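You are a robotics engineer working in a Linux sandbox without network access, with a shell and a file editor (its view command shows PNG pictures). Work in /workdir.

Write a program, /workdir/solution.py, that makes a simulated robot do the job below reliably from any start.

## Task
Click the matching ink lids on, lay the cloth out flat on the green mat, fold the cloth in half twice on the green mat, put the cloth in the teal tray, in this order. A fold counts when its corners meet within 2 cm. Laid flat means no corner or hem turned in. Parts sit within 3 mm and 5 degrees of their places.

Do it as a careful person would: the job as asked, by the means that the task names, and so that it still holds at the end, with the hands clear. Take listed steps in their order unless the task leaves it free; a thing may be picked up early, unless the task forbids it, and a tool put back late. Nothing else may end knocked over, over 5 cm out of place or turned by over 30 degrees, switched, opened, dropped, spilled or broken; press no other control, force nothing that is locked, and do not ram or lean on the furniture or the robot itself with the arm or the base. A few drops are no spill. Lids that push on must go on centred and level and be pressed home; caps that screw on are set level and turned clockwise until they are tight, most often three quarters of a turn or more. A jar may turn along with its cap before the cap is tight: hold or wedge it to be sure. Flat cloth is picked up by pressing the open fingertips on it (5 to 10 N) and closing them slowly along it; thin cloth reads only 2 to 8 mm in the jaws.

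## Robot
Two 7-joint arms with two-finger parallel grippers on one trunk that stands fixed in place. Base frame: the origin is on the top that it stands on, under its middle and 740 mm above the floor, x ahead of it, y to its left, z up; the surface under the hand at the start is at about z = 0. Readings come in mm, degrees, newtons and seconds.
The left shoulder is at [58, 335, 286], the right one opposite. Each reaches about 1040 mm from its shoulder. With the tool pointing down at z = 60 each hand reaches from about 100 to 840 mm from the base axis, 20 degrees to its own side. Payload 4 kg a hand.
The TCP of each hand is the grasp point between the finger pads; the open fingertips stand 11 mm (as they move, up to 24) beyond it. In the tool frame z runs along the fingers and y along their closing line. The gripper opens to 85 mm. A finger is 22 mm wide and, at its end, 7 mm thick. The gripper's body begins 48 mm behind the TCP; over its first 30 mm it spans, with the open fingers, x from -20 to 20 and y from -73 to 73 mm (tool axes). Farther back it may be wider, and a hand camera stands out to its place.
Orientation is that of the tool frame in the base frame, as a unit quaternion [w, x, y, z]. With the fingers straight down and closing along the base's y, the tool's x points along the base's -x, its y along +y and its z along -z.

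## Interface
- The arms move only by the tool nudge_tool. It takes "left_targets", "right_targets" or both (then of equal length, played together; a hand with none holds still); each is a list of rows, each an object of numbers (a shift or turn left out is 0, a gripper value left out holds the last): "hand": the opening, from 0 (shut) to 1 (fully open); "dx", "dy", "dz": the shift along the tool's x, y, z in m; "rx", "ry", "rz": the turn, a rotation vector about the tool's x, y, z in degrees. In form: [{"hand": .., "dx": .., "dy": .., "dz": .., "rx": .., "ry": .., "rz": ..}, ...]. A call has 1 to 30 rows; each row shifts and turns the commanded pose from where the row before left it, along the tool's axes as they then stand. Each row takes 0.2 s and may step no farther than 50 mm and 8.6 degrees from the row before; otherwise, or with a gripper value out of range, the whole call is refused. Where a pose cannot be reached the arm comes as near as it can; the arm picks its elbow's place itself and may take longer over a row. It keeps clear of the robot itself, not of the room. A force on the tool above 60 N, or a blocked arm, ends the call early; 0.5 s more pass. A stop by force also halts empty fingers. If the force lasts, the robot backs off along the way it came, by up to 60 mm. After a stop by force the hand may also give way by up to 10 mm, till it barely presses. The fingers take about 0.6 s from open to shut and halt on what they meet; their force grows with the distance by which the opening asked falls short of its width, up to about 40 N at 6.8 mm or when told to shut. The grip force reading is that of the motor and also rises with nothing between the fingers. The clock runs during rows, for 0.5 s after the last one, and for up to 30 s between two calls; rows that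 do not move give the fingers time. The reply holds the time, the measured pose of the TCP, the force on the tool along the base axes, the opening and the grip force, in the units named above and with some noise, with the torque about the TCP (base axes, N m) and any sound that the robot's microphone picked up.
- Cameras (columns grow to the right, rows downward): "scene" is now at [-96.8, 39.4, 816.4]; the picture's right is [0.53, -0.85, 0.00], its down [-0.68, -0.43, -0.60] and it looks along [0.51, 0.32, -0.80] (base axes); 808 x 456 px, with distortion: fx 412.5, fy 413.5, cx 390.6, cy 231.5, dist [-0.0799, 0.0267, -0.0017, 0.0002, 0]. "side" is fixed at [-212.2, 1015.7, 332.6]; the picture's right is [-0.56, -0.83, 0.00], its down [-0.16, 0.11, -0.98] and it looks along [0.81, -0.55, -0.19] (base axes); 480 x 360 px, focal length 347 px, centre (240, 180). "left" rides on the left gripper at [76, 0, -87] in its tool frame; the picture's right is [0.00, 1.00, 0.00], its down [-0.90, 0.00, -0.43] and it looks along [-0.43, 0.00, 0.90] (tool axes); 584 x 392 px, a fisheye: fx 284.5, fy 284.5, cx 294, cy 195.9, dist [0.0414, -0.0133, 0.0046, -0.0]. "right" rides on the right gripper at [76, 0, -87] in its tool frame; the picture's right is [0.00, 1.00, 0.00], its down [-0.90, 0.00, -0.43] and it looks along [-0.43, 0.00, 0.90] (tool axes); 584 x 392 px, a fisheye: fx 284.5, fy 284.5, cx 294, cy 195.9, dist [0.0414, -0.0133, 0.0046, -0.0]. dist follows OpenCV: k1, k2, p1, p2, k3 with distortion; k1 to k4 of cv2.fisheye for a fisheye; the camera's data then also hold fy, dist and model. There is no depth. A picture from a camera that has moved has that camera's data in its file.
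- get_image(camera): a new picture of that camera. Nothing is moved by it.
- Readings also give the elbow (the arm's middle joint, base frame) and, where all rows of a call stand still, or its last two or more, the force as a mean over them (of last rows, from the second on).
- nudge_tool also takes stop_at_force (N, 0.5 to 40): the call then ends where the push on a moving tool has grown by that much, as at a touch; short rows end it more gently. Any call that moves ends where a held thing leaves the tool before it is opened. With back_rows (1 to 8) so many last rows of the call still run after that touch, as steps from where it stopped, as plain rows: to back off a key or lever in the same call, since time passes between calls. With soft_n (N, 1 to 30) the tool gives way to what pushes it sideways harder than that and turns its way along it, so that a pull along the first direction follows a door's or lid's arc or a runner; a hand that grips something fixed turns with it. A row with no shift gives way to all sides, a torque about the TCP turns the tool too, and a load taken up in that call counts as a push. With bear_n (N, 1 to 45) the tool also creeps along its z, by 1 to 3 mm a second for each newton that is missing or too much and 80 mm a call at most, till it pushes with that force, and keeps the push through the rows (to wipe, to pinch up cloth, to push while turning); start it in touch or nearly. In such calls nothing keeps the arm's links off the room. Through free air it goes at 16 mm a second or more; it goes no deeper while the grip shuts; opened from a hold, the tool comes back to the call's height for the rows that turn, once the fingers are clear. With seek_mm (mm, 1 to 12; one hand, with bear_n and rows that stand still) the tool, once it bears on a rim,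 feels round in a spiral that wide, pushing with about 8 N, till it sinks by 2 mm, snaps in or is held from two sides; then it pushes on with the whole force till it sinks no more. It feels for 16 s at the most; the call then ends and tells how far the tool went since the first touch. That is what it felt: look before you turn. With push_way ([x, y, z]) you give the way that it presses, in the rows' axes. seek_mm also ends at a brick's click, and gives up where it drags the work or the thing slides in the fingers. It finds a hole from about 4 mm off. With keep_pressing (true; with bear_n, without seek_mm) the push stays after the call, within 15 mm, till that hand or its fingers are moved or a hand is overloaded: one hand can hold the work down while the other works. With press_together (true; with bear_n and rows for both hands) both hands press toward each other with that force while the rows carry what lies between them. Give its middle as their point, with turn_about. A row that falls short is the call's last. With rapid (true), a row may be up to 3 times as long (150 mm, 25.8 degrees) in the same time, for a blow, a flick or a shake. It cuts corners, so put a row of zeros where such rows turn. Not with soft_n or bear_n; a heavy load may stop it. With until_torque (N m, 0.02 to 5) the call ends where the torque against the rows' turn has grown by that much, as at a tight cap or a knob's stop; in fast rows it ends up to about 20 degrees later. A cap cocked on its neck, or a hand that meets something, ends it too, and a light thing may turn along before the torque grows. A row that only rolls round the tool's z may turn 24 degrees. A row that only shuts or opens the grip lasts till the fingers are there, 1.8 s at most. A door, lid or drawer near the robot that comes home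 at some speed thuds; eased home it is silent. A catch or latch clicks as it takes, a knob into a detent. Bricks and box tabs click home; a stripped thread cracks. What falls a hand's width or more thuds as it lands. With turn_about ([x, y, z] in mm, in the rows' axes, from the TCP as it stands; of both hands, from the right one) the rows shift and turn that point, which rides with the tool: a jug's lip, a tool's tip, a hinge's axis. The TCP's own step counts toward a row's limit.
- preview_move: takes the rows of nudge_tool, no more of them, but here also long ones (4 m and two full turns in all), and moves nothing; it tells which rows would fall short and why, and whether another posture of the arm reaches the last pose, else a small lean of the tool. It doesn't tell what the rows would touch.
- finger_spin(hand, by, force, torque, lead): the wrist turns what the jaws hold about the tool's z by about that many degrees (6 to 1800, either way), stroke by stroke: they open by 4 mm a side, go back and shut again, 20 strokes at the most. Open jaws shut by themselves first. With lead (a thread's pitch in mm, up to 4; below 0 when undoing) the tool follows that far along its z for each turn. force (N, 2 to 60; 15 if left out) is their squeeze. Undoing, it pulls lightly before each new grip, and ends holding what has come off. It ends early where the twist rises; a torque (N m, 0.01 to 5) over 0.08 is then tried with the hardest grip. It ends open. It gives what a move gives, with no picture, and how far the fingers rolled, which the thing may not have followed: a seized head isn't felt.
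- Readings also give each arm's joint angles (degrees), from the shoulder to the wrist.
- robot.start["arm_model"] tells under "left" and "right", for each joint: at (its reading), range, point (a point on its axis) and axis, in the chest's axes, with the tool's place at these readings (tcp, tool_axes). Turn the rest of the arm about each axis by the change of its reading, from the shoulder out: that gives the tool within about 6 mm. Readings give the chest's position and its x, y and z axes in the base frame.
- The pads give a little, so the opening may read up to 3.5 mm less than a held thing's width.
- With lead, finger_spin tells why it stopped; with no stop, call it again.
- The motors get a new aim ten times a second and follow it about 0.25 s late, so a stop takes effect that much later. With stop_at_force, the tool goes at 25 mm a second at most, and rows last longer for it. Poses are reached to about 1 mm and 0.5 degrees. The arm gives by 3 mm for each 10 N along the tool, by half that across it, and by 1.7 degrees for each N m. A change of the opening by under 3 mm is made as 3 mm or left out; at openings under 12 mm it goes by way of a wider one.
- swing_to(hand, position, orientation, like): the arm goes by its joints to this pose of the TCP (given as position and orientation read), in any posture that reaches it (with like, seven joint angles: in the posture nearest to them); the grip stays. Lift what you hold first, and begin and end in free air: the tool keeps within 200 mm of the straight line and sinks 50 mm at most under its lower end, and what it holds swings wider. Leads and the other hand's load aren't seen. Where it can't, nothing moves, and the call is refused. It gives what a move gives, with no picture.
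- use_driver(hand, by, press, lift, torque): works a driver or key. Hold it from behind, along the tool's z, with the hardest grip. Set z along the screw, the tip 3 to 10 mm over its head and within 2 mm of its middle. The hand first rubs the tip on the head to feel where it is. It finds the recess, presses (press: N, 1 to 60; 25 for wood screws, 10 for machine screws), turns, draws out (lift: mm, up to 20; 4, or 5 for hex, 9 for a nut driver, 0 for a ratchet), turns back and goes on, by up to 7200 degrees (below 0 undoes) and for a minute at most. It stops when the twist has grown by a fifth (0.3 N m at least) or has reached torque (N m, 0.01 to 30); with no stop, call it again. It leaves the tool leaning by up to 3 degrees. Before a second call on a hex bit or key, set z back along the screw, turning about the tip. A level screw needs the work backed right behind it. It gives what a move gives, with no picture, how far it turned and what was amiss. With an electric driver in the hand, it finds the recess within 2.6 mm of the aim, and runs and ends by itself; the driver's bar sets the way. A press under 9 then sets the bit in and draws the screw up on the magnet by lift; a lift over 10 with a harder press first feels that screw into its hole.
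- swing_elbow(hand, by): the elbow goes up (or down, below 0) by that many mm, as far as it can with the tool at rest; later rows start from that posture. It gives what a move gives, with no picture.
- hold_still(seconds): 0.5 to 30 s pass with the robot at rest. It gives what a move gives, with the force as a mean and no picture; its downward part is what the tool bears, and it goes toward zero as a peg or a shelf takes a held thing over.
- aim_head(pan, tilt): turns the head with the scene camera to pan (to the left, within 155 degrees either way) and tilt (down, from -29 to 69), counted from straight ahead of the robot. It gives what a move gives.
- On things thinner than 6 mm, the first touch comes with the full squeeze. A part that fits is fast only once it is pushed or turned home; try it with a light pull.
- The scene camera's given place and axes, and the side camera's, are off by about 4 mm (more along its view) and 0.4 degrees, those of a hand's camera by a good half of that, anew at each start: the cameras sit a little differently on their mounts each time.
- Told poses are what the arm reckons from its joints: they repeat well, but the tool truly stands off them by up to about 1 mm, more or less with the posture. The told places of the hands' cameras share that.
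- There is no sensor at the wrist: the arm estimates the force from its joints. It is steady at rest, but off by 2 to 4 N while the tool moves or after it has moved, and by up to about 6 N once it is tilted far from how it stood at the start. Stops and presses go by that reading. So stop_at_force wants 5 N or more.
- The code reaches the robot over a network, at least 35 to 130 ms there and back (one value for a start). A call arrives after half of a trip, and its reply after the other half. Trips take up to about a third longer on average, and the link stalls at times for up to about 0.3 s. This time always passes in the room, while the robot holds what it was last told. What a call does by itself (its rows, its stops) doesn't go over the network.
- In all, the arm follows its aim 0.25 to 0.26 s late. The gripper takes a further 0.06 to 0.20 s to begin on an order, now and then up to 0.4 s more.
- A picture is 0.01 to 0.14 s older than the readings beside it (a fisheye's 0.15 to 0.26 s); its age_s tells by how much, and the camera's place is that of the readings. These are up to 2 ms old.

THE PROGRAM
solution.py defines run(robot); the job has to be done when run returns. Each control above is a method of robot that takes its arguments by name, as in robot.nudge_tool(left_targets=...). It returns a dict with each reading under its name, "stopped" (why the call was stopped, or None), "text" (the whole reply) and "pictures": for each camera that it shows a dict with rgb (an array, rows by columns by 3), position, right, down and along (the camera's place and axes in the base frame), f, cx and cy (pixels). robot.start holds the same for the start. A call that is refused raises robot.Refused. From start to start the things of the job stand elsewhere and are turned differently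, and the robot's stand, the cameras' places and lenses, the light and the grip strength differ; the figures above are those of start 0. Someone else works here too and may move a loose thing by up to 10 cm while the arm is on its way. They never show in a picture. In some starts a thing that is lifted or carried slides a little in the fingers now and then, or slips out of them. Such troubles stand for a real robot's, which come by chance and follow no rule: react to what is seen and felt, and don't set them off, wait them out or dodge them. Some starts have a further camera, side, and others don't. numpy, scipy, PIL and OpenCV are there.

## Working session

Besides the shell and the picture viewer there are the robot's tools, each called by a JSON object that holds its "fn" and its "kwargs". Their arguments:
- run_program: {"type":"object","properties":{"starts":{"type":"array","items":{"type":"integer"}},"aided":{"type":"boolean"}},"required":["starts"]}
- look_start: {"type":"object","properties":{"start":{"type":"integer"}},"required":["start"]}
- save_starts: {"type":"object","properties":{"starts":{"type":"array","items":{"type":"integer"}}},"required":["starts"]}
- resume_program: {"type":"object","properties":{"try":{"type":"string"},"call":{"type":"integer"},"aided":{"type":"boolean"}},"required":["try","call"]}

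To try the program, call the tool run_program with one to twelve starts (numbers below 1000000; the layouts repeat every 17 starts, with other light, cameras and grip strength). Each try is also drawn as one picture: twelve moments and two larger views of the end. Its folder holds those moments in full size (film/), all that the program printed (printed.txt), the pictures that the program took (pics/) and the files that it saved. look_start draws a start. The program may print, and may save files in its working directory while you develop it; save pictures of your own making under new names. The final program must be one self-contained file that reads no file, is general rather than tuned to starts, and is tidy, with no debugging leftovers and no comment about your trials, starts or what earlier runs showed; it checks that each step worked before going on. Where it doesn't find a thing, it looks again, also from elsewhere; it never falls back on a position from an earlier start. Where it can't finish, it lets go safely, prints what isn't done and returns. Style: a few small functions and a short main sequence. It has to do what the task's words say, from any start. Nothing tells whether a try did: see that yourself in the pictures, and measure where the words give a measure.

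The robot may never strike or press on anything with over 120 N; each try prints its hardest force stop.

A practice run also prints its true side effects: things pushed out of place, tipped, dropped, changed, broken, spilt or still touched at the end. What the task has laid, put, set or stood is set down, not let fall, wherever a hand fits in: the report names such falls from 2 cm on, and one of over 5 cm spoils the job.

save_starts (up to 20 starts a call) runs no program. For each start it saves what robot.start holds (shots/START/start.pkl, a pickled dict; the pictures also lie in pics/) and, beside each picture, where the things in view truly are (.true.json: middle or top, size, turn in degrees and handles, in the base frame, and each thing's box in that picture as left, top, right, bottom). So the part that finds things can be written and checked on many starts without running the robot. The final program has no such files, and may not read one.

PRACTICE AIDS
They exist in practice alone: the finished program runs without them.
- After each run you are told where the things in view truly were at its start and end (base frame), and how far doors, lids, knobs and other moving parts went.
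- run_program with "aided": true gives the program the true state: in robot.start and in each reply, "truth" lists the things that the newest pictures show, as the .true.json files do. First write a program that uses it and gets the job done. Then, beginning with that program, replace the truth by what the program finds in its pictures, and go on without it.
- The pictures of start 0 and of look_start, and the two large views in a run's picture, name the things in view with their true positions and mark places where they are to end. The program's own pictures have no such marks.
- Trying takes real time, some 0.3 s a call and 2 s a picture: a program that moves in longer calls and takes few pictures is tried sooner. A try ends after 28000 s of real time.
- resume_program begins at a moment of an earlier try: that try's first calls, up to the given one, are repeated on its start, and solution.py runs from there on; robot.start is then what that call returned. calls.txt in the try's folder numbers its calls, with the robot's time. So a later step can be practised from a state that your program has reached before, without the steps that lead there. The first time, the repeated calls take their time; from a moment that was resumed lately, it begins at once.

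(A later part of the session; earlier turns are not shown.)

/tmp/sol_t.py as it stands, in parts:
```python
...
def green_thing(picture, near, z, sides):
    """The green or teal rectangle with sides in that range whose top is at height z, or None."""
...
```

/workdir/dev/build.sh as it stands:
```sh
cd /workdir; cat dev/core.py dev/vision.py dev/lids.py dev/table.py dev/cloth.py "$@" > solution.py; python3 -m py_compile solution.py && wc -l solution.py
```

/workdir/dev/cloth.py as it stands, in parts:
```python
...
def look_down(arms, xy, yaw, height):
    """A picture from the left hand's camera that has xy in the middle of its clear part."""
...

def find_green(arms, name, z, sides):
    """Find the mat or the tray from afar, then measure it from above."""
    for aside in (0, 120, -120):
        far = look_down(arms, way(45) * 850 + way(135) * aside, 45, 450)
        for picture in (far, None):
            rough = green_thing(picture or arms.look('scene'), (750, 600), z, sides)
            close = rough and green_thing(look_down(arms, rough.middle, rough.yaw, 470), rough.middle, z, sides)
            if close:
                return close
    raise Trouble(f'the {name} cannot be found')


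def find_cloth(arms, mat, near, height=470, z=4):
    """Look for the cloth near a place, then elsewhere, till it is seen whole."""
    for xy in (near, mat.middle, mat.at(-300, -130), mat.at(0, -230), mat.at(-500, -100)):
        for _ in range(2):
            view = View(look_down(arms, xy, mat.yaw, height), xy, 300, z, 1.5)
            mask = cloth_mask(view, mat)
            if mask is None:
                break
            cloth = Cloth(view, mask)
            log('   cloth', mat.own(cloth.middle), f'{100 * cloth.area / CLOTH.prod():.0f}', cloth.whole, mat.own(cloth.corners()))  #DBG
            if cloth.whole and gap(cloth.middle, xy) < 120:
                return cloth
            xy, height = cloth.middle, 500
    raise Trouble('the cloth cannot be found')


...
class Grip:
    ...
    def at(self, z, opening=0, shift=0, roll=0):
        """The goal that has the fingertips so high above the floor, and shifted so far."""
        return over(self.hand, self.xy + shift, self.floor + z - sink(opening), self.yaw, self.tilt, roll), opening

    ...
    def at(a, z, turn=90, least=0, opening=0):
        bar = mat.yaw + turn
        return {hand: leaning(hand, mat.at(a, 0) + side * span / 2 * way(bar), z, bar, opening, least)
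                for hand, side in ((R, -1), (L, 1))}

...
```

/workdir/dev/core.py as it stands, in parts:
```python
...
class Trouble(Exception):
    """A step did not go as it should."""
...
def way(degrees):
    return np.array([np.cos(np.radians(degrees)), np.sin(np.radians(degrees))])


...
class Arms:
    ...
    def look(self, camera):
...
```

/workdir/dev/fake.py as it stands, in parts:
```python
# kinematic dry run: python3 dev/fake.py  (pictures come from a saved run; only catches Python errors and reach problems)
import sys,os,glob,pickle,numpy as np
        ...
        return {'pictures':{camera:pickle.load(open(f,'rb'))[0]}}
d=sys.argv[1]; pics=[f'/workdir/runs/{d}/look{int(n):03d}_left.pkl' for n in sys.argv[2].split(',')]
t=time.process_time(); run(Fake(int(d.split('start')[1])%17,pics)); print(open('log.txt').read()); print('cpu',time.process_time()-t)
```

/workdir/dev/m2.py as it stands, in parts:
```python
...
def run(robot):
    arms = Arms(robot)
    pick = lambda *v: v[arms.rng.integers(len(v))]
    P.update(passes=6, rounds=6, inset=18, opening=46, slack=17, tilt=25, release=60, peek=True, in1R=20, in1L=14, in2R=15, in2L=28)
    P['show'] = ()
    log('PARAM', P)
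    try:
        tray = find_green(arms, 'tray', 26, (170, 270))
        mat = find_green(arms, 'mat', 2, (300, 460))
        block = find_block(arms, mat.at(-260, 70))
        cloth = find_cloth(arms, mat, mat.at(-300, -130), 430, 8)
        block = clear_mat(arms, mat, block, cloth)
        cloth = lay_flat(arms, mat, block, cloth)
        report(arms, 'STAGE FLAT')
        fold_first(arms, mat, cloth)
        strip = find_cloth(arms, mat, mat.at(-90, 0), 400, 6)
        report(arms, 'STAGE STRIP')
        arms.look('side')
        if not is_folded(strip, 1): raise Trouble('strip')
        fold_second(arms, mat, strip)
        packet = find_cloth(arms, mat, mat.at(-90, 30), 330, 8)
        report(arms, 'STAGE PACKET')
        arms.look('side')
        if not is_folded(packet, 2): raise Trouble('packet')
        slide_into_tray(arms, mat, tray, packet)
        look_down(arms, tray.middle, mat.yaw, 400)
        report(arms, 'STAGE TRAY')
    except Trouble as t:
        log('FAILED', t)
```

```bash
cd /workdir; grep -n "picture left\|cloth \[\|green\|STAGE" runs/057_start8/log.txt | cut -c1-150 | head -30; grep -n "picture left\|cloth \[\|STAGE" runs/061_start8/log.txt | cut -c1-150 | head; ls runs/057_start8/look*
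```

```text
3:[2] picture left [[632.0, 98.0, 1.0], [537.0, 74.0, 1.0], [471.0, 209.0, 1.0], [685.0, 295.0, 20.0]] 0.3 57.0
4:   green [679.2, 503.9] 44.5 [375.6, 356.7]
6:[4] picture left [[632.0, 98.0, 1.0], [537.0, 74.0, 1.0], [471.0, 209.0, 1.0], [685.0, 295.0, 20.0]] 0.3 57.0
7:   green [678.7, 503.4] 45.0 [374.8, 356.4]
9:[6] picture left [[632.0, 98.0, 1.0], [537.0, 74.0, 1.0], [471.0, 209.0, 1.0], [685.0, 295.0, 20.0]] 0.3 57.0
11:[8] picture left [[632.0, 98.0, 1.0], [537.0, 74.0, 1.0], [471.0, 209.0, 1.0], [685.0, 295.0, 20.0]] 0.3 57.0
12:   cloth [-279.5, -156.9] 32 True [[-320.2, -249.9], [-135.6, -154.4], [-346.7, -62.1], [-398.6, -203.2]]
35:[23] picture left [[636.0, -58.0, 1.0], [486.0, -86.0, 1.0], [331.0, 97.0, 1.0], [557.0, 235.0, 5.0]] 0.7 49.0
36:   cloth [-423.2, -176.6] 68 True [[-423.9, -358.8], [-273.3, -104.2], [-524.7, -39.5], [-544.9, -273.9]]
62:[37] picture left [[819.0, 496.0, 3.0], [628.0, 308.0, 10.0], [424.0, 505.0, 2.0], [622.0, 688.0, 3.0]] 0.9 19.0
63:   cloth [-35.8, 44.7] 94 True [[-172.3, -101.7], [97.1, -101.7], [98.2, 183.6], [-178.6, 178.3]]
71:[43] picture left [[863.0, 468.0, 3.0], [673.0, 279.0, 7.0], [448.0, 496.0, 3.0], [639.0, 692.0, 3.0]] 1.0 14.0
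72:   cloth [-27.6, 7.1] 103 True [[-160.2, -153.8], [108.2, -150.6], [109.2, 162.3], [-166.5, 155.9]]
75:STAGE FLAT [[109, -154, 3], [-159, -153, 7], [-165, 159, 3], [109, 163, 3]] pairs [268.0, 274.0] all 416 open 1.0
93:[54] picture left [[634.0, 672.0, 28.0], [449.0, 494.0, 11.0], [453.0, 492.0, 3.0], [644.0, 688.0, 3.0]] 0.5 28.0
94:   cloth [-31.5, 82.1] 50 True [[-166.4, -0.0], [109.4, 14.8], [109.4, 152.7], [-166.4, 159.1]]
95:STAGE STRIP [[91, 152, 28], [-165, 157, 11], [-164, 153, 3], [110, 156, 3]] pairs [31.0, 9.0] all 275 open 0.5
111:[66] picture left [[455.0, 505.0, 3.0], [448.0, 493.0, 6.0], [453.0, 492.0, 3.0], [549.0, 625.0, 7.0]] 0.3 37.0
112:   cloth [-87.3, 89.3] 33 True [[-166.4, -2.1], [-44.4, 1.1], [32.0, 145.3], [-157.9, 169.7]]
113:STAGE PACKET [[-153, 161, 3], [-167, 157, 6], [-164, 153, 3], [-2, 179, 7]] pairs [152.0, 6.0] all 166 open 0.3
116:[69] picture left [[455.0, 505.0, 3.0], [448.0, 493.0, 6.0], [453.0, 492.0, 3.0], [549.0, 625.0, 7.0]] 0.3 37.0
117:   green [898.7, 751.0] 45.0 [207.9, 227.7]
134:[81] picture left [[765.0, 706.0, 18.0], [754.0, 705.0, 24.0], [824.0, 682.0, 5.0], [845.0, 682.0, 5.0]] 0.2 62.0
135:STAGE TRAY [[208, 83, 18], [199, 91, 24], [233, 25, 5], [247, 10, 5]] pairs [13.0, 21.0] all 96 open 0.2
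2:STAGE [[109, -154, 3], [-159, -153, 7], [-165, 159, 3], [109, 163, 3]] pairs [268.0, 274.0] all 416 open 1.0
10:[5] picture left [[857.0, 488.0, 3.0], [662.0, 292.0, 6.0], [469.0, 477.0, 3.0], [655.0, 679.0, 3.0]] 0.9 19.0
23:[14] picture left [[581.0, 582.0, 6.0], [763.0, 377.0, 9.0], [766.0, 385.0, 7.0], [577.0, 585.0, 4.0]] 0.5 32.0
24:   cloth [-84.2, -4.4] 50 True [[-160.5, -147.4], [-14.1, -141.1], [-5.6, 126.2], [-163.6, 129.4]]
25:STAGE STRIP [[-10, 126, 6], [-26, -148, 9], [-18, -144, 7], [-11, 131, 4]] pairs [5.0, 9.0] all 279 open 0.5
33:[18] picture left [[580.0, 577.0, 6.0], [737.0, 407.0, 8.0], [742.0, 412.0, 4.0], [574.0, 580.0, 4.0]] 0.4 26.0
42:[23] picture left [[744.0, 449.0, 3.0], [599.0, 542.0, 92.0], [604.0, 548.0, 88.0], [746.0, 438.0, 3.0]] 0.3 115.0
47:[26] picture left [[744.0, 449.0, 3.0], [709.0, 463.0, 17.0], [714.0, 469.0, 13.0], [747.0, 432.0, 3.0]] 0.2 38.0
50:[29] picture left [[749.0, 446.0, 3.0], [728.0, 445.0, 18.0], [721.0, 463.0, 7.0], [758.0, 429.0, 3.0]] 0.2 40.0
54:[32] picture left [[749.0, 446.0, 3.0], [725.0, 447.0, 17.0], [721.0, 463.0, 7.0], [758.0, 430.0, 3.0]] 0.2 39.0
runs/057_start8/look002_left.pkl
runs/057_start8/look004_left.pkl
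runs/057_start8/look006_left.pkl
runs/057_start8/look008_left.pkl
runs/057_start8/look023_left.pkl
runs/057_start8/look037_left.pkl
runs/057_start8/look043_left.pkl
runs/057_start8/look048_side.pkl
runs/057_start8/look054_left.pkl
runs/057_start8/look055_side.pkl
runs/057_start8/look060_side.pkl
runs/057_start8/look066_left.pkl
runs/057_start8/look067_scene.pkl
runs/057_start8/look069_left.pkl
runs/057_start8/look073_side.pkl
runs/057_start8/look075_side.pkl
runs/057_start8/look081_left.pkl
```

```bash
cd /workdir; python3 - <<'EOF'
s=open('dev/fake.py').read()
s=s.replace("""pics=[f'/workdir/runs/{d}/look{int(n):03d}_left.pkl' for n in sys.argv[2].split(',')]""","""pics=[f'/workdir/runs/{n.split(":")[0] if ":" in n else d}/look{int(n.split(":")[-1]):03d}_left.pkl' for n in sys.argv[2].split(',')]""")
open('dev/fake.py','w').write(s)
EOF
sed -i 's/peek=True, in1R/peek=False, in1R/' dev/m2.py; bash dev/build.sh dev/m2.py; python3 dev/fake.py 057_start8 2,69,2,4,6,8,23,37,43,061_start8:14,075_start8:9,81 | cut -c1-190 | sed -n '1,12p;58,200p'; sed -i 's/peek=False, in1R/peek=True, in1R/' dev/m2.py; bash dev/build.sh dev/m2.py
```

```text
1147 solution.py
PARAM {'passes': 6, 'rounds': 6, 'inset': 18, 'opening': 46, 'slack': 17, 'tilt': 25, 'release': 60, 'peek': False, 'in1R': 20, 'in1L': 14, 'in2R': 15, 'in2L': 28, 'show': ()}
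[1] t=4.7 l n=21 p=[556.0, 556.0, 351.1, 45.0, 10.0, 0.0] F=[0.0, 0.0, 0.0] w=85.0 gf=0.0 r n=21 p=[330.0, -200.0, 244.0, 20.0, -0.0, 0.0] F=[0.0, 0.0, 0.0] w=85.0 gf=0.0 ['']
[2] picture left None None None
[3] picture scene None None None
[4] t=5.8 l n=3 p=[471.2, 640.9, 351.1, 45.0, 10.0, 0.0] F=[0.0, 0.0, 0.0] w=85.0 gf=0.0 r n=3 p=[330.0, -200.0, 244.0, 20.0, -0.0, 0.0] F=[0.0, 0.0, 0.0] w=85.0 gf=0.0 ['']
[5] picture left None None None
   green [898.5, 750.5] 45.0 [207.9, 226.3]
[6] t=7.7 l n=7 p=[758.5, 610.5, 356.6, 45.0, 30.0, 0.0] F=[0.0, 0.0, 0.0] w=85.0 gf=0.0 r n=7 p=[330.0, -200.0, 244.0, 20.0, -0.0, 0.0] F=[0.0, 0.0, 0.0] w=85.0 gf=0.0 ['']
[7] picture left None None None
[8] picture scene None None None
[9] t=9.2 l n=5 p=[640.9, 471.2, 351.1, 45.0, 10.0, 0.0] F=[0.0, 0.0, 0.0] w=85.0 gf=0.0 r n=5 p=[330.0, -200.0, 244.0, 20.0, -0.0, 0.0] F=[0.0, 0.0, 0.0] w=85.0 gf=0.0 ['']
[10] picture left None None None
1147 solution.py
```

```bash
cd /workdir; python3 - <<'EOF'
s=open('dev/cloth.py').read()
a=s.index('def find_green('); b=s.index('def find_cloth(')
s=s[:a]+'''def find_green(arms, name, near, z, sides):
    """Look for the mat or the tray near a place, then beside it, and measure it from above."""
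    for aside in (0, 120, -120):
        far = look_down(arms, near + way(135) * aside, 45, 450)
        for picture in (far, None):
            rough = green_thing(picture or arms.look('scene'), near, z, sides)
            close = rough and green_thing(look_down(arms, rough.middle, rough.yaw, 450), rough.middle, z, sides)
            if close:
                return close
    raise Trouble(f'the {name} cannot be found')


'''+s[b:]
open('dev/cloth.py','w').write(s)
s=open('dev/m2.py').read()
s=s.replace("""        tray = find_green(arms, 'tray', 26, (170, 270))
        mat = find_green(arms, 'mat', 2, (300, 460))
""","""        mat = find_green(arms, 'mat', way(45) * 850, 2, (300, 460))
        tray = find_green(arms, 'tray', mat.at(300, 0), 26, (170, 270))
""")
open('dev/m2.py','w').write(s)
EOF
sed -i 's/peek=True, in1R/peek=False, in1R/' dev/m2.py; bash dev/build.sh dev/m2.py; python3 dev/fake.py 057_start8 2,4,69,69,6,8,23,37,43,061_start8:14,075_start8:9,81 | sed 's/F=\[[^]]*\]//g; s/gf=0.0//g' | cut -c1-170 | sed -n '1,14p;62,200p'; sed -i 's/peek=False, in1R/peek=True, in1R/' dev/m2.py; bash dev/build.sh dev/m2.py
```

```text
1147 solution.py
PARAM {'passes': 6, 'rounds': 6, 'inset': 18, 'opening': 46, 'slack': 17, 'tilt': 25, 'release': 60, 'peek': False, 'in1R': 20, 'in1L': 14, 'in2R': 15, 'in2L': 28, 'show'
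[1] t=4.7 l n=21 p=[556.0, 556.0, 351.1, 45.0, 10.0, 0.0]  w=85.0  r n=21 p=[330.0, -200.0, 244.0, 20.0, -0.0, 0.0]  w=85.0  ['']
[2] picture left None None None
   green [679.2, 503.9] 44.5 [375.6, 356.7]
[3] t=5.8 l n=3 p=[633.8, 459.3, 351.1, 44.5, 10.0, 0.0]  w=85.0  r n=3 p=[330.0, -200.0, 244.0, 20.0, -0.0, 0.0]  w=85.0  ['']
[4] picture left None None None
   green [678.7, 503.4] 45.0 [374.8, 356.4]
[5] t=7.3 l n=5 p=[765.8, 590.5, 337.5, 45.0, 28.0, 0.0]  w=85.0  r n=5 p=[330.0, -200.0, 244.0, 20.0, -0.0, 0.0]  w=85.0  ['']
[6] picture left None None None
   green [898.3, 751.1] 45.0 [207.9, 226.3]
[7] t=8.0 l n=1 p=[773.3, 626.0, 337.5, 45.0, 28.0, 0.0]  w=85.0  r n=1 p=[330.0, -200.0, 244.0, 20.0, -0.0, 0.0]  w=85.0  ['']
[8] picture left None None None
   green [898.3, 751.1] 45.0 [209.3, 226.3]
[9] t=10.7 l n=11 p=[400.6, 324.4, 301.1, 45.0, 10.0, 0.0]  w=85.0  r n=11 p=[330.0, -200.0, 244.0, 20.0, -0.0, 0.0]  w=85.0  ['']
   cloth [-35.8, 44.7] 94 True [[-172.3, -101.7], [97.1, -101.7], [98.2, 183.6], [-179.7, 177.3]]
   flat? [279.1, 269.4, 285.3, 278.0] 32.9 18.3
FLAWS [-38.9, 51.1] -0.4 [275.0, 312.0] [(17, [-1, 1]), (15, [1, 1]), (10, [0, 1]), (6, [-1, 0]), (2, [-1, -1]), (0, [1, -1]), (-1, [1, 0]), (-1, [0, -1])]
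[41] t=64.5 r n=16 p=[620.8, 323.0, 73.2, 45.0, 31.0, -0.0]  w=2.2  l n=16 p=[792.3, 492.5, 73.2, 45.0, 17.0, 0.0]  w=2.2  ['']
[42] t=65.6 r n=3 p=[620.8, 323.0, 27.8, 45.0, 31.0, -0.0]  w=2.2  l n=3 p=[792.3, 492.5, 27.7, 45.0, 17.0, 0.0]  w=2.2  ['']
[43] t=67.7 r n=8 p=[667.6, 293.2, 27.8, 45.0, 31.0, -0.0]  w=2.2  l n=8 p=[837.9, 463.9, 27.7, 45.0, 17.0, 0.0]  w=2.2  ['']
[44] t=68.6 r n=2 p=[667.6, 293.2, 80.0, 45.0, 31.0, -0.0]  w=2.2  l n=2 p=[837.9, 463.9, 80.0, 45.0, 17.0, 0.0]  w=2.2  ['']
[45] t=71.9 l n=14 p=[633.6, 458.3, 371.1, 45.0, 10.0, 0.0]  w=85.0  r n=14 p=[330.0, -200.0, 244.0, 20.0, 0.0, -0.0]  w=85.0  ['']
[46] picture left None None None
   cloth [-27.6, 7.1] 103 True [[-160.2, -153.8], [108.2, -150.6], [109.2, 162.3], [-166.5, 155.9]]
   flat? [309.8, 268.4, 312.9, 275.8] 6.6 8.2
   flat? [309.8, 268.4, 312.9, 275.8] 6.6 8.2
STAGE FLAT
[47] t=75.8 r n=17 p=[567.0, 393.4, 74.4, 46.0, 34.0, -0.0]  w=50.0  l n=17 p=[740.8, 573.5, 72.9, 46.0, 3.0, 0.0]  w=50.0  ['']
[48] t=76.9 r n=3 p=[567.0, 393.4, 16.4, 46.0, 34.0, -0.0]  w=50.0  l n=3 p=[741.1, 573.8, 14.7, 46.0, 2.0, 0.0]  w=50.0  ['']
NOTE [[0.0, 0.0, 0.0], [0.0, 0.0, 0.0]]
[49] t=79.4 r n=10 p=[567.0, 393.4, 20.1, 46.0, 34.0, -0.0]  w=2.2  l n=10 p=[741.1, 573.8, 18.4, 46.0, 2.0, 0.0]  w=2.2  ['']
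GRIP [(2.2, np.float64(34.0)), (2.2, np.float64(2.0))]
[50] t=81.1 r n=6 p=[566.1, 392.5, 193.4, 46.0, 38.0, -0.0]  w=2.2  l n=6 p=[739.4, 572.0, 193.0, 46.0, 8.0, 0.0]  w=2.2  ['']
[51] t=85.0 r n=17 p=[749.0, 404.3, 169.5, 136.3, 1.8, -71.0]  w=2.2  l n=17 p=[596.1, 589.2, 179.7, 135.0, -0.0, -0.0]  w=2.2  ['']
[52] t=88.9 r n=17 p=[644.6, 300.9, 29.2, 135.0, -0.0, -45.0]  w=2.2  l n=17 p=[476.2, 469.3, 29.2, 135.0, -0.0, -45.0]  w=2.2  ['']
[53] t=89.6 r n=1 p=[644.6, 300.9, 35.3, 135.0, -0.0, -45.0]  w=18.0  l n=1 p=[476.2, 469.3, 35.3, 135.0, -0.0, -45.0]  w=18.0  ['']
[54] t=92.1 r n=10 p=[632.5, 288.9, 148.0, 135.0, -0.0, -30.0]  w=18.0  l n=10 p=[464.1, 457.2, 148.0, 135.0, -0.0, -30.0]  w=18.0  ['']
[55] t=95.6 l n=15 p=[570.3, 395.1, 301.1, 45.0, 10.0, 0.0]  w=85.0  r n=15 p=[330.0, -200.0, 244.0, 20.0, 0.0, -0.0]  w=85.0  ['']
[56] picture left None None None
   cloth [-87.8, -5.5] 50 True [[-164.2, -148.5], [-17.9, -142.1], [-9.4, 125.2], [-167.4, 128.3]]
STAGE STRIP
[57] picture side None None None
VERDICT 1 [276.9, 146.5, 267.4, 158.1] [1.9, -9.5, -7.6, 2.1] 7.9 5.4 50.4
[58] t=97.1 l n=5 p=[659.5, 471.9, 130.8, 45.6, -14.0, 0.0]  w=58.0  ['']
[59] t=101.0 r n=17 p=[569.9, 380.4, 75.8, 45.6, 33.0, -0.0]  w=54.0  ['']
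[60] t=102.1 r n=3 p=[570.2, 380.7, 17.8, 45.6, 32.0, -0.0]  w=54.0  ['']
NOTE [[0.0, 0.0, 0.0]]
[61] t=104.6 r n=10 p=[570.2, 380.7, 22.2, 45.6, 32.0, -0.0]  w=2.2  ['']
GRIP [(2.2, np.float64(32.0))]
[62] t=106.1 l n=5 p=[659.5, 471.9, 32.8, 45.6, -14.0, 0.0]  w=58.0  ['']
[63] t=107.6 r n=5 p=[572.2, 382.7, 70.6, 45.6, 56.0, -0.0]  w=2.2  ['']
[64] t=109.5 l n=7 p=[659.5, 471.9, 38.0, 45.6, -14.0, 0.0]  w=2.2  ['']
GRIP 2.2 2.2
NOTE span 116.6
[65] t=110.8 r n=4 p=[569.1, 380.8, 94.1, 45.0, 34.0, -0.0]  w=2.2  l n=4 p=[661.0, 472.6, 79.0, 45.0, 0.0, 0.0]  w=2.2  ['']
[66] t=113.3 r n=10 p=[463.8, 486.1, 163.5, 25.8, 28.6, 35.9]  w=2.2  l n=10 p=[551.4, 582.3, 149.7, 45.0, 0.0, 10.0]  w=2.2  ['']
[67] t=117.6 r n=19 p=[581.1, 368.8, 34.7, 35.1, 32.7, 17.9]  w=2.2  l n=19 p=[664.5, 469.1, 32.8, 45.0, 0.0, 15.0]  w=2.2  ['']
[68] t=118.3 r n=1 p=[581.1, 368.8, 37.2, 35.1, 32.7, 17.9]  w=24.0  l n=1 p=[664.5, 469.1, 35.2, 45.0, 0.0, 15.0]  w=24.0  ['']
[69] t=120.6 r n=9 p=[591.7, 358.2, 151.2, 35.1, 32.7, 17.9]  w=24.0  l n=9 p=[675.2, 458.5, 149.2, 45.0, 0.0, 15.0]  w=24.0  ['']
[70] t=123.9 l n=14 p=[549.6, 416.7, 231.1, 45.0, 10.0, 0.0]  w=85.0  r n=14 p=[330.0, -200.0, 244.0, 20.0, 0.0, -0.0]  w=85.0  ['']
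[71] picture left None None None
   cloth [-88.2, 28.6] 27 True [[-164.2, -42.1], [-11.5, -40.0], [-14.7, 101.1], [-168.5, 95.8]]
STAGE PACKET
[72] picture side None None None
VERDICT 2 [138.0, 152.7, 141.1, 153.9] [0.5, -3.3, 3.6, -2.1] 7.6 -0.5 26.8
[73] t=126.6 l n=11 p=[644.3, 413.5, 32.8, 45.8, 0.0, 15.0]  w=44.00000000000001  ['']
[74] t=128.1 l n=5 p=[644.3, 413.5, 31.8, 45.8, 0.0, 15.0]  w=2.2  ['']
GRIP 2.2
[75] t=131.2 l n=13 p=[661.8, 598.2, 46.7, 135.8, 0.0, 11.0]  w=2.2  ['']
[76] t=133.5 l n=9 p=[794.1, 646.8, 72.7, 135.0, 0.0, -18.0]  w=2.2  ['']
[77] t=136.6 l n=13 p=[911.1, 763.9, 34.4, 135.0, -0.0, -56.0]  w=2.2  ['']
[78] t=137.3 l n=1 p=[911.1, 763.9, 42.3, 135.0, -0.0, -56.0]  w=20.0  ['']
[79] t=139.4 l n=8 p=[915.9, 768.6, 126.1, 135.0, -0.0, -57.0]  w=20.0  ['']
[80] t=142.7 l n=14 p=[785.1, 637.9, 287.5, 45.0, 28.0, 0.0]  w=85.0  r n=14 p=[330.0, -200.0, 244.0, 20.0, 0.0, -0.0]  w=85.0  ['']
[81] picture left None None None
STAGE TRAY

cpu 2.238549484
1147 solution.py
```

{"fn": "run_program", "kwargs": {"starts": [0,1,2,3,4,5,6,7,8,9,10,11], "aided": true}}

```text
start 0: the program ran to its end; ended at 255 s after 118 calls; force stops 0; side effects: none; picture: runs/082_start0/film.png
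truly, at the start (base frame, mm): ink pad block middle [408.0, 327.0, 13.0], turned -143.0 degrees; red ink pad lid middle [235.0, 298.0, 8.0], turned -52.0 degrees; green ink pad lid middle [386.0, 438.0, 8.0], turned -139.0 degrees; blue ink pad lid middle [290.0, 369.0, 8.0], turned 104.0 degrees; cloth middle [532.0, 186.0, 18.0], its own corners [[568.0, 146.0, 3.0], [477.0, 78.0, 9.0], [415.0, 255.0, 1.0], [614.0, 254.0, 40.0]], 28% lying open; green mat top [677.0, 500.0, 2.0], turned -135.0 degrees; cloth tray top [847.0, 781.0, 4.0], turned -138.0 degrees
truly, at the end (base frame, mm): ink pad block middle [408.0, 327.0, 13.0], turned -143.0 degrees; red ink pad lid middle [235.0, 298.0, 8.0], turned -52.0 degrees; green ink pad lid middle [386.0, 438.0, 8.0], turned -139.0 degrees; blue ink pad lid middle [290.0, 369.0, 8.0], turned 104.0 degrees; cloth middle [591.0, 461.0, 9.0], its own corners [[617.0, 562.0, 3.0], [609.0, 513.0, 7.0], [569.0, 535.0, 3.0], [610.0, 563.0, 3.0]], 28% lying open; green mat top [677.0, 500.0, 2.0], turned -135.0 degrees; cloth tray top [847.0, 781.0, 4.0], turned -138.0 degrees

start 1: the program ran to its end; ended at 221 s after 89 calls; force stops 0; side effects: none; picture: runs/082_start1/film.png
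truly, at the start (base frame, mm): ink pad block middle [363.0, 317.0, 13.0], turned 52.0 degrees; red ink pad lid middle [507.0, 352.0, 8.0], turned 130.0 degrees; green ink pad lid middle [449.0, 441.0, 9.0], turned -60.0 degrees; blue ink pad lid middle [233.0, 311.0, 8.0], turned -33.0 degrees; cloth middle [550.0, 144.0, 18.0], its own corners [[617.0, 91.0, 1.0], [548.0, 20.0, 1.0], [426.0, 128.0, 15.0], [573.0, 268.0, 2.0]], 36% lying open; green mat top [677.0, 500.0, 2.0], turned -135.0 degrees; cloth tray top [901.0, 737.0, 4.0], turned -135.0 degrees
truly, at the end (base frame, mm): ink pad block middle [363.0, 317.0, 13.0], turned 52.0 degrees; red ink pad lid middle [507.0, 352.0, 8.0], turned 130.0 degrees; green ink pad lid middle [447.0, 441.0, 9.0], turned -60.0 degrees; blue ink pad lid middle [233.0, 311.0, 8.0], turned -33.0 degrees; cloth middle [621.0, 432.0, 5.0], its own corners [[579.0, 585.0, 14.0], [746.0, 384.0, 5.0], [764.0, 368.0, 4.0], [585.0, 580.0, 10.0]], 52% lying open; green mat top [677.0, 500.0, 2.0], turned -135.0 degrees; cloth tray top [901.0, 737.0, 4.0], turned -135.0 degrees

start 2: the program ran to its end; ended at 321 s after 132 calls; force stops 1, the hardest at 60 N; side effects: none; picture: runs/082_start2/film.png
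truly, at the start (base frame, mm): ink pad block middle [448.0, 412.0, 14.0], turned -151.0 degrees; red ink pad lid middle [294.0, 367.0, 8.0], turned -138.0 degrees; green ink pad lid middle [371.0, 479.0, 8.0], turned 5.0 degrees; blue ink pad lid middle [190.0, 344.0, 8.0], turned -15.0 degrees; cloth middle [503.0, 239.0, 19.0], its own corners [[552.0, 176.0, 1.0], [464.0, 150.0, 3.0], [380.0, 269.0, 22.0], [561.0, 263.0, 3.0]], 23% lying open; green mat top [641.0, 535.0, 2.0], turned -135.0 degrees; cloth tray top [830.0, 792.0, 4.0], turned -133.0 degrees
truly, at the end (base frame, mm): ink pad block middle [369.0, 373.0, 13.0], turned -151.0 degrees; red ink pad lid middle [251.0, 352.0, 8.0], turned -169.0 degrees; green ink pad lid middle [371.0, 479.0, 8.0], turned 5.0 degrees; blue ink pad lid middle [190.0, 344.0, 8.0], turned -15.0 degrees; cloth middle [822.0, 790.0, 9.0], its own corners [[721.0, 794.0, 19.0], [733.0, 792.0, 6.0], [729.0, 773.0, 5.0], [718.0, 789.0, 5.0]], 27% lying open; green mat top [641.0, 535.0, 2.0], turned -135.0 degrees; cloth tray top [830.0, 792.0, 4.0], turned -133.0 degrees; teal tray middle [830.0, 792.0, 13.0], turned -133.0 degrees

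start 3: the program ran to its end; ended at 448 s after 219 calls; force stops 0; side effects: none; picture: runs/082_start3/film.png
truly, at the start (base frame, mm): ink pad block middle [356.0, 371.0, 13.0], turned -134.0 degrees; red ink pad lid middle [211.0, 338.0, 8.0], turned -61.0 degrees; green ink pad lid middle [330.0, 474.0, 8.0], turned -105.0 degrees; blue ink pad lid middle [279.0, 420.0, 8.0], turned 149.0 degrees; cloth middle [541.0, 203.0, 19.0], its own corners [[579.0, 148.0, 1.0], [493.0, 109.0, 1.0], [429.0, 236.0, 1.0], [623.0, 327.0, 4.0]], 33% lying open; green mat top [641.0, 535.0, 2.0], turned -135.0 degrees; cloth tray top [822.0, 819.0, 4.0], turned -135.0 degrees
truly, at the end (base frame, mm): ink pad block middle [356.0, 371.0, 13.0], turned -134.0 degrees; red ink pad lid middle [211.0, 338.0, 8.0], turned -61.0 degrees; green ink pad lid middle [327.0, 473.0, 8.0], turned -104.0 degrees; blue ink pad lid middle [279.0, 420.0, 8.0], turned 149.0 degrees; cloth middle [583.0, 521.0, 4.0], its own corners [[788.0, 505.0, 10.0], [588.0, 353.0, 7.0], [376.0, 538.0, 1.0], [583.0, 718.0, 3.0]], 98% lying open; green mat top [641.0, 535.0, 2.0], turned -135.0 degrees; cloth tray top [822.0, 819.0, 4.0], turned -135.0 degrees

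start 4: the program ran to its end; ended at 194 s after 83 calls; force stops 0; side effects: none; picture: runs/082_start4/film.png
truly, at the start (base frame, mm): ink pad block middle [404.0, 295.0, 13.0], turned -137.0 degrees; red ink pad lid middle [287.0, 338.0, 8.0], turned 115.0 degrees; green ink pad lid middle [426.0, 419.0, 8.0], turned -146.0 degrees; blue ink pad lid middle [328.0, 399.0, 8.0], turned 117.0 degrees; cloth middle [553.0, 163.0, 17.0], its own corners [[583.0, 116.0, 3.0], [492.0, 55.0, 20.0], [439.0, 244.0, 17.0], [622.0, 190.0, 38.0]], 26% lying open; green mat top [677.0, 500.0, 2.0], turned -135.0 degrees; cloth tray top [878.0, 755.0, 4.0], turned -138.0 degrees
truly, at the end (base frame, mm): ink pad block middle [404.0, 295.0, 13.0], turned -137.0 degrees; red ink pad lid middle [287.0, 338.0, 8.0], turned 115.0 degrees; green ink pad lid middle [426.0, 419.0, 8.0], turned -146.0 degrees; blue ink pad lid middle [328.0, 399.0, 8.0], turned 117.0 degrees; cloth middle [560.0, 453.0, 17.0], its own corners [[611.0, 563.0, 3.0], [574.0, 523.0, 3.0], [575.0, 476.0, 3.0], [527.0, 510.0, 9.0]], 28% lying open; green mat top [677.0, 500.0, 2.0], turned -135.0 degrees; cloth tray top [878.0, 755.0, 4.0], turned -138.0 degrees

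start 5: the program ran to its end; ended at 222 s after 99 calls; force stops 1, the hardest at 67 N; side effects: none; picture: runs/082_start5/film.png
truly, at the start (base frame, mm): ink pad block middle [419.0, 309.0, 13.0], turned -136.0 degrees; red ink pad lid middle [306.0, 335.0, 8.0], turned 18.0 degrees; green ink pad lid middle [405.0, 440.0, 8.0], turned -148.0 degrees; blue ink pad lid middle [335.0, 404.0, 8.0], turned 142.0 degrees; cloth middle [570.0, 156.0, 17.0], its own corners [[628.0, 110.0, 1.0], [542.0, 54.0, 1.0], [456.0, 177.0, 9.0], [624.0, 246.0, 3.0]], 33% lying open; green mat top [677.0, 500.0, 2.0], turned -135.0 degrees; cloth tray top [885.0, 737.0, 4.0], turned -135.0 degrees
truly, at the end (base frame, mm): ink pad block middle [374.0, 367.0, 13.0], turned -104.0 degrees; red ink pad lid middle [306.0, 335.0, 8.0], turned 18.0 degrees; green ink pad lid middle [350.0, 468.0, 8.0], turned -113.0 degrees; blue ink pad lid middle [329.0, 404.0, 8.0], turned 146.0 degrees; cloth middle [632.0, 464.0, 5.0], its own corners [[834.0, 455.0, 3.0], [645.0, 322.0, 9.0], [506.0, 533.0, 5.0], [604.0, 667.0, 4.0]], 86% lying open; green mat top [677.0, 500.0, 2.0], turned -135.0 degrees; cloth tray top [885.0, 737.0, 4.0], turned -135.0 degrees

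start 6: the program ran to its end; ended at 356 s after 161 calls; force stops 1, the hardest at 60 N; side effects: none; picture: runs/082_start6/film.png
truly, at the start (base frame, mm): ink pad block middle [422.0, 308.0, 13.0], turned -132.0 degrees; red ink pad lid middle [294.0, 296.0, 8.0], turned -1.0 degrees; green ink pad lid middle [398.0, 469.0, 8.0], turned -170.0 degrees; blue ink pad lid middle [345.0, 378.0, 8.0], turned -127.0 degrees; cloth middle [510.0, 174.0, 19.0], its own corners [[578.0, 130.0, 1.0], [493.0, 73.0, 1.0], [384.0, 180.0, 1.0], [574.0, 274.0, 2.0]], 32% lying open; green mat top [677.0, 500.0, 2.0], turned -135.0 degrees; cloth tray top [897.0, 734.0, 4.0], turned -132.0 degrees
truly, at the end (base frame, mm): ink pad block middle [422.0, 308.0, 13.0], turned -132.0 degrees; red ink pad lid middle [294.0, 296.0, 8.0], turned -1.0 degrees; green ink pad lid middle [398.0, 469.0, 8.0], turned -170.0 degrees; blue ink pad lid middle [345.0, 378.0, 8.0], turned -127.0 degrees; cloth middle [583.0, 191.0, 11.0], its own corners [[622.0, 97.0, 3.0], [693.0, 113.0, 1.0], [455.0, 158.0, 1.0], [513.0, 321.0, 8.0]], 39% lying open; green mat top [677.0, 500.0, 2.0], turned -135.0 degrees; cloth tray top [897.0, 734.0, 4.0], turned -132.0 degrees

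start 7: the program ran to its end; ended at 305 s after 138 calls; force stops 0; side effects: none; picture: runs/082_start7/film.png
truly, at the start (base frame, mm): ink pad block middle [414.0, 316.0, 13.0], turned 54.0 degrees; red ink pad lid middle [252.0, 330.0, 8.0], turned 32.0 degrees; green ink pad lid middle [414.0, 436.0, 8.0], turned -145.0 degrees; blue ink pad lid middle [362.0, 386.0, 8.0], turned -162.0 degrees; cloth middle [538.0, 204.0, 19.0], its own corners [[587.0, 141.0, 1.0], [499.0, 115.0, 3.0], [416.0, 234.0, 22.0], [596.0, 227.0, 3.0]], 23% lying open; green mat top [677.0, 500.0, 2.0], turned -135.0 degrees; cloth tray top [885.0, 737.0, 4.0], turned -135.0 degrees
truly, at the end (base frame, mm): ink pad block middle [414.0, 316.0, 13.0], turned 54.0 degrees; red ink pad lid middle [252.0, 330.0, 8.0], turned 32.0 degrees; green ink pad lid middle [414.0, 436.0, 8.0], turned -145.0 degrees; blue ink pad lid middle [362.0, 386.0, 8.0], turned -162.0 degrees; cloth middle [548.0, 447.0, 16.0], its own corners [[535.0, 539.0, 3.0], [588.0, 539.0, 11.0], [558.0, 463.0, 6.0], [476.0, 517.0, 3.0]], 29% lying open; green mat top [677.0, 500.0, 2.0], turned -135.0 degrees; cloth tray top [885.0, 737.0, 4.0], turned -135.0 degrees

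start 8: the program ran to its end; ended at 373 s after 169 calls; force stops 0; side effects: none; picture: runs/082_start8/film.png
truly, at the start (base frame, mm): ink pad block middle [417.0, 302.0, 13.0], turned -133.0 degrees; red ink pad lid middle [298.0, 323.0, 8.0], turned 101.0 degrees; green ink pad lid middle [417.0, 412.0, 8.0], turned 107.0 degrees; blue ink pad lid middle [339.0, 392.0, 8.0], turned -154.0 degrees; cloth middle [592.0, 162.0, 18.0], its own corners [[632.0, 98.0, 1.0], [537.0, 74.0, 1.0], [471.0, 209.0, 1.0], [685.0, 295.0, 20.0]], 32% lying open; green mat top [677.0, 500.0, 2.0], turned -135.0 degrees; cloth tray top [893.0, 745.0, 4.0], turned -135.0 degrees
truly, at the end (base frame, mm): ink pad block middle [417.0, 302.0, 13.0], turned -133.0 degrees; red ink pad lid middle [298.0, 323.0, 8.0], turned 101.0 degrees; green ink pad lid middle [417.0, 412.0, 8.0], turned 107.0 degrees; blue ink pad lid middle [339.0, 392.0, 8.0], turned -154.0 degrees; cloth middle [628.0, 440.0, 5.0], its own corners [[566.0, 592.0, 13.0], [778.0, 418.0, 4.0], [769.0, 363.0, 3.0], [595.0, 580.0, 6.0]], 54% lying open; green mat top [677.0, 500.0, 2.0], turned -135.0 degrees; cloth tray top [893.0, 745.0, 4.0], turned -135.0 degrees

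start 9: the program ran to its end; ended at 408 s after 185 calls; force stops 0; side effects: none; picture: runs/082_start9/film.png
truly, at the start (base frame, mm): ink pad block middle [502.0, 384.0, 14.0], turned -114.0 degrees; red ink pad lid middle [327.0, 316.0, 8.0], turned -136.0 degrees; green ink pad lid middle [408.0, 451.0, 8.0], turned 137.0 degrees; blue ink pad lid middle [285.0, 251.0, 8.0], turned -65.0 degrees; cloth middle [538.0, 204.0, 19.0], its own corners [[587.0, 141.0, 1.0], [499.0, 115.0, 3.0], [416.0, 234.0, 22.0], [596.0, 227.0, 3.0]], 23% lying open; green mat top [677.0, 500.0, 2.0], turned -135.0 degrees; cloth tray top [885.0, 737.0, 4.0], turned -135.0 degrees
truly, at the end (base frame, mm): ink pad block middle [380.0, 358.0, 13.0], turned -115.0 degrees; red ink pad lid middle [304.0, 318.0, 8.0], turned -130.0 degrees; green ink pad lid middle [370.0, 452.0, 8.0], turned 154.0 degrees; blue ink pad lid middle [285.0, 251.0, 8.0], turned -65.0 degrees; cloth middle [888.0, 736.0, 10.0], its own corners [[789.0, 748.0, 8.0], [799.0, 734.0, 8.0], [835.0, 733.0, 19.0], [785.0, 746.0, 5.0]], 27% lying open; green mat top [677.0, 500.0, 2.0], turned -135.0 degrees; cloth tray top [885.0, 737.0, 4.0], turned -135.0 degrees; teal tray middle [885.0, 737.0, 13.0], turned -135.0 degrees

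start 10: the program ran to its end; ended at 267 s after 132 calls; force stops 0; side effects: none; picture: runs/082_start10/film.png
truly, at the start (base frame, mm): ink pad block middle [513.0, 379.0, 14.0], turned -152.0 degrees; red ink pad lid middle [368.0, 305.0, 8.0], turned -86.0 degrees; green ink pad lid middle [391.0, 399.0, 8.0], turned -25.0 degrees; blue ink pad lid middle [271.0, 349.0, 8.0], turned 145.0 degrees; cloth middle [538.0, 204.0, 19.0], its own corners [[587.0, 141.0, 1.0], [499.0, 115.0, 3.0], [416.0, 234.0, 22.0], [596.0, 227.0, 3.0]], 23% lying open; green mat top [677.0, 500.0, 2.0], turned -135.0 degrees; cloth tray top [885.0, 737.0, 4.0], turned -135.0 degrees
truly, at the end (base frame, mm): ink pad block middle [404.0, 341.0, 13.0], turned -152.0 degrees; red ink pad lid middle [309.0, 274.0, 8.0], turned -62.0 degrees; green ink pad lid middle [377.0, 406.0, 8.0], turned -39.0 degrees; blue ink pad lid middle [271.0, 349.0, 8.0], turned 145.0 degrees; cloth middle [625.0, 431.0, 5.0], its own corners [[578.0, 588.0, 5.0], [766.0, 398.0, 15.0], [765.0, 355.0, 5.0], [594.0, 574.0, 3.0]], 52% lying open; green mat top [677.0, 500.0, 2.0], turned -135.0 degrees; cloth tray top [885.0, 737.0, 4.0], turned -135.0 degrees

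start 11: the program ran to its end; ended at 418 s after 179 calls; force stops 0; side effects: none; picture: runs/082_start11/film.png
truly, at the start (base frame, mm): ink pad block middle [373.0, 261.0, 13.0], turned -135.0 degrees; red ink pad lid middle [254.0, 317.0, 8.0], turned 170.0 degrees; green ink pad lid middle [352.0, 401.0, 8.0], turned -54.0 degrees; blue ink pad lid middle [328.0, 337.0, 8.0], turned -130.0 degrees; cloth middle [542.0, 132.0, 21.0], its own corners [[608.0, 92.0, 3.0], [525.0, 32.0, 1.0], [418.0, 123.0, 15.0], [590.0, 238.0, 2.0]], 28% lying open; green mat top [641.0, 464.0, 2.0], turned -135.0 degrees; cloth tray top [840.0, 727.0, 4.0], turned -136.0 degrees
truly, at the end (base frame, mm): ink pad block middle [373.0, 261.0, 13.0], turned -135.0 degrees; red ink pad lid middle [254.0, 317.0, 8.0], turned 170.0 degrees; green ink pad lid middle [352.0, 401.0, 8.0], turned -54.0 degrees; blue ink pad lid middle [328.0, 337.0, 8.0], turned -130.0 degrees; cloth middle [592.0, 396.0, 7.0], its own corners [[549.0, 548.0, 3.0], [731.0, 348.0, 3.0], [728.0, 333.0, 4.0], [548.0, 542.0, 3.0]], 49% lying open; green mat top [641.0, 464.0, 2.0], turned -135.0 degrees; cloth tray top [840.0, 727.0, 4.0], turned -136.0 degrees
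```

```bash
cd /workdir; python3 dev/story.py 082; grep VERDICT runs/082*/log.txt | cut -c10-
```

```text
start0 
    12:27 P-a g4.4/0.0 19:32 21:32 P-a g3.7/2.2 SLIP 36:66 P-b g2.2/8.5 50:75 56:81 62:91 68:94 78:102 80:101 86:102 
    FLAT [[122,-151,3],[-154,-157,3],[-162,159,4],[113,164,5]] pairs [277,275] all 420 open 1 g1.9/2.2 97:52 
    STRIP [[-2,127,5],[-21,-146,3],[-23,-152,3],[-6,123,3]] pairs [5,6] all 279 open 0.5 g5.9 g3.0 g 117:28 
    PACKET [[1,86,3],[-39,57,7],[-52,101,3],[-3,92,3]] pairs [7,46] all 55 open 0.3 FAILED packet
start1 
    12:33 P-a g4.4/5.5 26:77 P+b g2.3/3.9 40:80 46:95 56:98 P-b g5.5/7.6 71:91 77:101 
    FLAT [[110,-161,9],[-161,-164,3],[-170,151,3],[107,153,3]] pairs [272,276] all 420 open 1 g2.3/6.0 88:50 
    STRIP [[-9,129,14],[-33,-131,5],[-32,-155,4],[-8,122,10]] pairs [9,24] all 285 open 0.5 FAILED strip
start2 
    12:21 P-a g6.1/4.1 37:37 P-a g11.9/4.4 SLIP 52:56 P-b KNOCK@54 58:6 60:56 P+a g4.1/0.0 67:56 P-b g5.1/4.8 82:86 89:101 
    FLAT [[105,-162,16],[-162,-169,3],[-166,142,8],[107,147,6]] pairs [268,274] all 415 open 1 g2.0/6.5 100:50 
    STRIP [[0,120,15],[-16,-151,3],[-19,-155,3],[-5,122,3]] pairs [13,5] all 278 open 0.5 g2.7 g2.7 118:27 
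    PACKET [[1,88,20],[-11,88,4],[-17,106,3],[1,98,3]] pairs [19,19] all 30 open 0.3 g4.4 
    TRAY [[240,127,19],[247,117,6],[231,106,5],[234,125,5]] pairs [18,19] all 26 open 0.3
start3 
    12:31 P-a g11.6/5.6 SLIP 27:55 P+b g7.1/8.3 42:72 48:80 59:82 65:89 75:83 81:85 P-b g3.2/4.8 95:83 101:90 111:89 117:93 127:96 137:94 P+b g4.8/7.1 151:90 157:98 163:100 P-b g2.4/8.3 177:89 183:100 189:99 195:99 P+b g5.6/6.5 209:97 219:99 FAILED the cloth does not lie flat
start4 
    12:25 P-a g5.3/5.3 26:68 P+b g4.8/2.4 40:86 46:97 52:101 
    FLAT [[112,-159,3],[-157,-168,3],[-168,144,3],[107,156,4]] pairs [270,275] all 418 open 1 g2.4/4.8 64:52 
    STRIP [[-5,128,5],[-11,-149,7],[-18,-151,7],[-5,124,3]] pairs [5,7] all 279 open 0.5 g1.9 g1.7 82:29 
    PACKET [[-2,91,3],[-57,89,3],[-89,55,3],[-99,113,9]] pairs [54,59] all 100 open 0.3 FAILED packet
start5 
    12:32 P-a g7.3/3.3 SLIP 21:41 P-a g8.2/2.6 SLIP 30:43 P-b g41.2/41.2 38:28 40:43 P-b g41.2/41.2 48:28 51:43 P-a g5.6/6.3 SLIP 67:67 P-b g3.6/2.6 82:73 89:89 99:89 FAILED the cloth does not lie flat
start6 
    12:31 P-a g3.3/5.5 26:76 P+b g5.2/6.3 41:81 47:102 53:100 59:102 61:101 67:104 73:101 79:103 81:103 P+a g7.8/4.8 95:55 P+b g5.2/5.9 110:87 121:93 123:94 133:95 135:95 141:95 P+a g2.2/6.7 155:41 P+a KNOCK@157 161:41 FAILED the cloth does not lie flat
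start7 
    12:21 P-a g6.4/8.0 26:42 P+b g4.8/2.8 40:74 46:86 56:84 62:84 72:87 78:91 88:95 P-b g2.4/5.2 102:89 108:102 
    FLAT [[111,-162,10],[-153,-165,3],[-162,149,3],[110,152,6]] pairs [265,272] all 414 open 1 g2.4/4.8 119:51 
    STRIP [[-8,127,10],[-8,-141,3],[-33,-156,3],[-3,117,3]] pairs [13,29] all 284 open 0.5 g6.8 g2.0 137:29 
    PACKET [[-73,128,3],[-35,91,11],[-110,58,6],[-130,154,3]] pairs [63,82] all 114 open 0.3 FAILED packet
start8 
    12:32 P-a g7.0/4.3 SLIP 27:47 P+b g3.5/3.5 42:86 48:94 54:96 64:99 66:100 P-b g2.0/2.7 80:92 86:103 88:103 P+b g3.5/4.3 102:91 108:98 114:101 116:101 122:102 124:102 130:100 136:100 P-b g2.0/4.3 150:94 156:103 
    FLAT [[106,-160,16],[-166,-159,6],[-167,146,5],[110,147,3]] pairs [272,277] all 413 open 1 g5.1/2.3 168:55 
    STRIP [[-13,144,13],[13,-129,4],[-32,-162,3],[-1,115,6]] pairs [32,56] all 306 open 0.5 FAILED strip
start9 
    12:21 P-a g6.3/3.6 SLIP 38:45 P+b g8.4/2.4 SLIP 52:55 P-b g4.8/3.6 66:56 P+b g4.5/5.1 81:77 87:87 97:85 103:95 109:91 115:93 P-b g2.4/6.3 129:94 135:103 141:105 
    FLAT [[103,-167,4],[-163,-166,3],[-160,140,19],[107,147,5]] pairs [267,268] all 414 open 1 g5.1/2.4 153:52 
    STRIP [[-8,124,7],[-29,-144,5],[-35,-150,3],[-4,124,3]] pairs [6,9] all 276 open 0.5 g2.7 g2.7 171:28 
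    PACKET [[-6,85,7],[-19,84,6],[-51,72,19],[-6,91,3]] pairs [8,36] all 51 open 0.3 g3.3 
    TRAY [[255,96,8],[252,79,8],[276,53,19],[250,98,5]] pairs [5,38] all 54 open 0.3
start10 
    12:21 P-a g6.5/10.9 SLIP 38:42 P+b g12.1/10.0 52:85 58:94 64:92 74:89 76:89 82:95 93:99 99:101 P-b g4.4/6.8 114:89 120:101 
    FLAT [[109,-167,6],[-155,-162,12],[-166,145,5],[111,149,3]] pairs [264,277] all 416 open 1 g2.0/4.8 131:53 
    STRIP [[-8,132,5],[-9,-135,15],[-40,-165,5],[-6,111,3]] pairs [21,44] all 299 open 0.5 FAILED strip
start11 
    12:26 P-a g7.2/8.8 26:77 P+a g5.9/5.2 SLIP 35:72 P+b SLIP g2.0/4.3 50:86 56:96 66:98 P+a g5.6/4.3 SLIP 77:88 87:98 93:99 99:101 105:100 P+b g6.8/7.9 119:91 125:101 131:101 137:101 P-b g8.5/11.2 151:88 157:102 
    FLAT [[112,-165,3],[-161,-162,3],[-165,148,3],[111,151,9]] pairs [273,277] all 419 open 1 g3.6/7.6 168:48 
    STRIP [[1,125,3],[-18,-146,3],[-31,-154,4],[-6,122,3]] pairs [7,15] all 281 open 0.5 SLIP g0.0 178:47 
    PACKET [[-6,124,3],[-18,-146,3],[-31,-154,4],[-11,121,3]] pairs [6,15] all 280 open 0.5 FAILED packet
start0/log.txt:VERDICT 1 [276.0, 149.6, 272.1, 155.9] [1.0, -6.4, -2.9, -0.1] 7.3 15.3 51.6
start0/log.txt:VERDICT 2 [121.6, 153.8, 119.1, 175.0] [-15.9, -2.2, -18.4, 19.0] 26.4 -5.9 27.6
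start1/log.txt:VERDICT 1 [272.7, 155.1, 254.6, 152.7] [-2.3, -0.9, -20.4, -3.3] 23.1 26.2 50.1
start10/log.txt:VERDICT 1 [273.7, 158.8, 265.2, 156.1] [-1.3, 2.8, -9.8, 0.1] 25.9 19.1 52.6
start11/log.txt:VERDICT 1 [262.1, 152.9, 254.8, 155.9] [-12.9, -3.1, -20.2, -0.1] 15.1 13.8 48.2
start11/log.txt:VERDICT 2 [254.6, 146.6, 256.7, 153.1] [98.6, 9.1, 100.7, 15.6] 13.8 15.4 46.8
start2/log.txt:VERDICT 1 [272.8, 147.4, 264.7, 154.1] [-2.2, -8.6, -10.3, -1.9] 6.7 5.3 49.9
start2/log.txt:VERDICT 2 [127.3, 153.0, 136.9, 162.3] [-10.2, -3.0, -0.6, 6.3] 10.8 -4.0 27.2
start4/log.txt:VERDICT 1 [273.7, 159.1, 273.7, 157.0] [-1.3, 3.1, -1.3, 1.0] 5.3 5.3 51.6
start4/log.txt:VERDICT 2 [151.1, 135.9, 119.9, 193.6] [13.6, -20.1, -17.6, 37.6] 19.2 -45.1 28.8
start7/log.txt:VERDICT 1 [271.5, 152.0, 265.2, 153.8] [-3.5, -4.0, -9.8, -2.2] 12.8 12.1 50.8
start7/log.txt:VERDICT 2 [130.7, 149.8, 155.4, 128.6] [-25.3, 12.3, -0.6, -8.9] 41.3 42.0 29.2
start8/log.txt:VERDICT 1 [274.8, 166.8, 272.5, 150.6] [-0.2, 10.8, -2.5, -5.4] 27.2 18.6 55.0
start9/log.txt:VERDICT 1 [277.4, 154.9, 268.0, 156.2] [2.4, -1.1, -7.0, 0.2] 9.5 10.1 51.9
start9/log.txt:VERDICT 2 [144.3, 153.1, 132.1, 149.1] [6.8, -2.9, -5.4, -6.9] 17.9 0.5 27.6
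```

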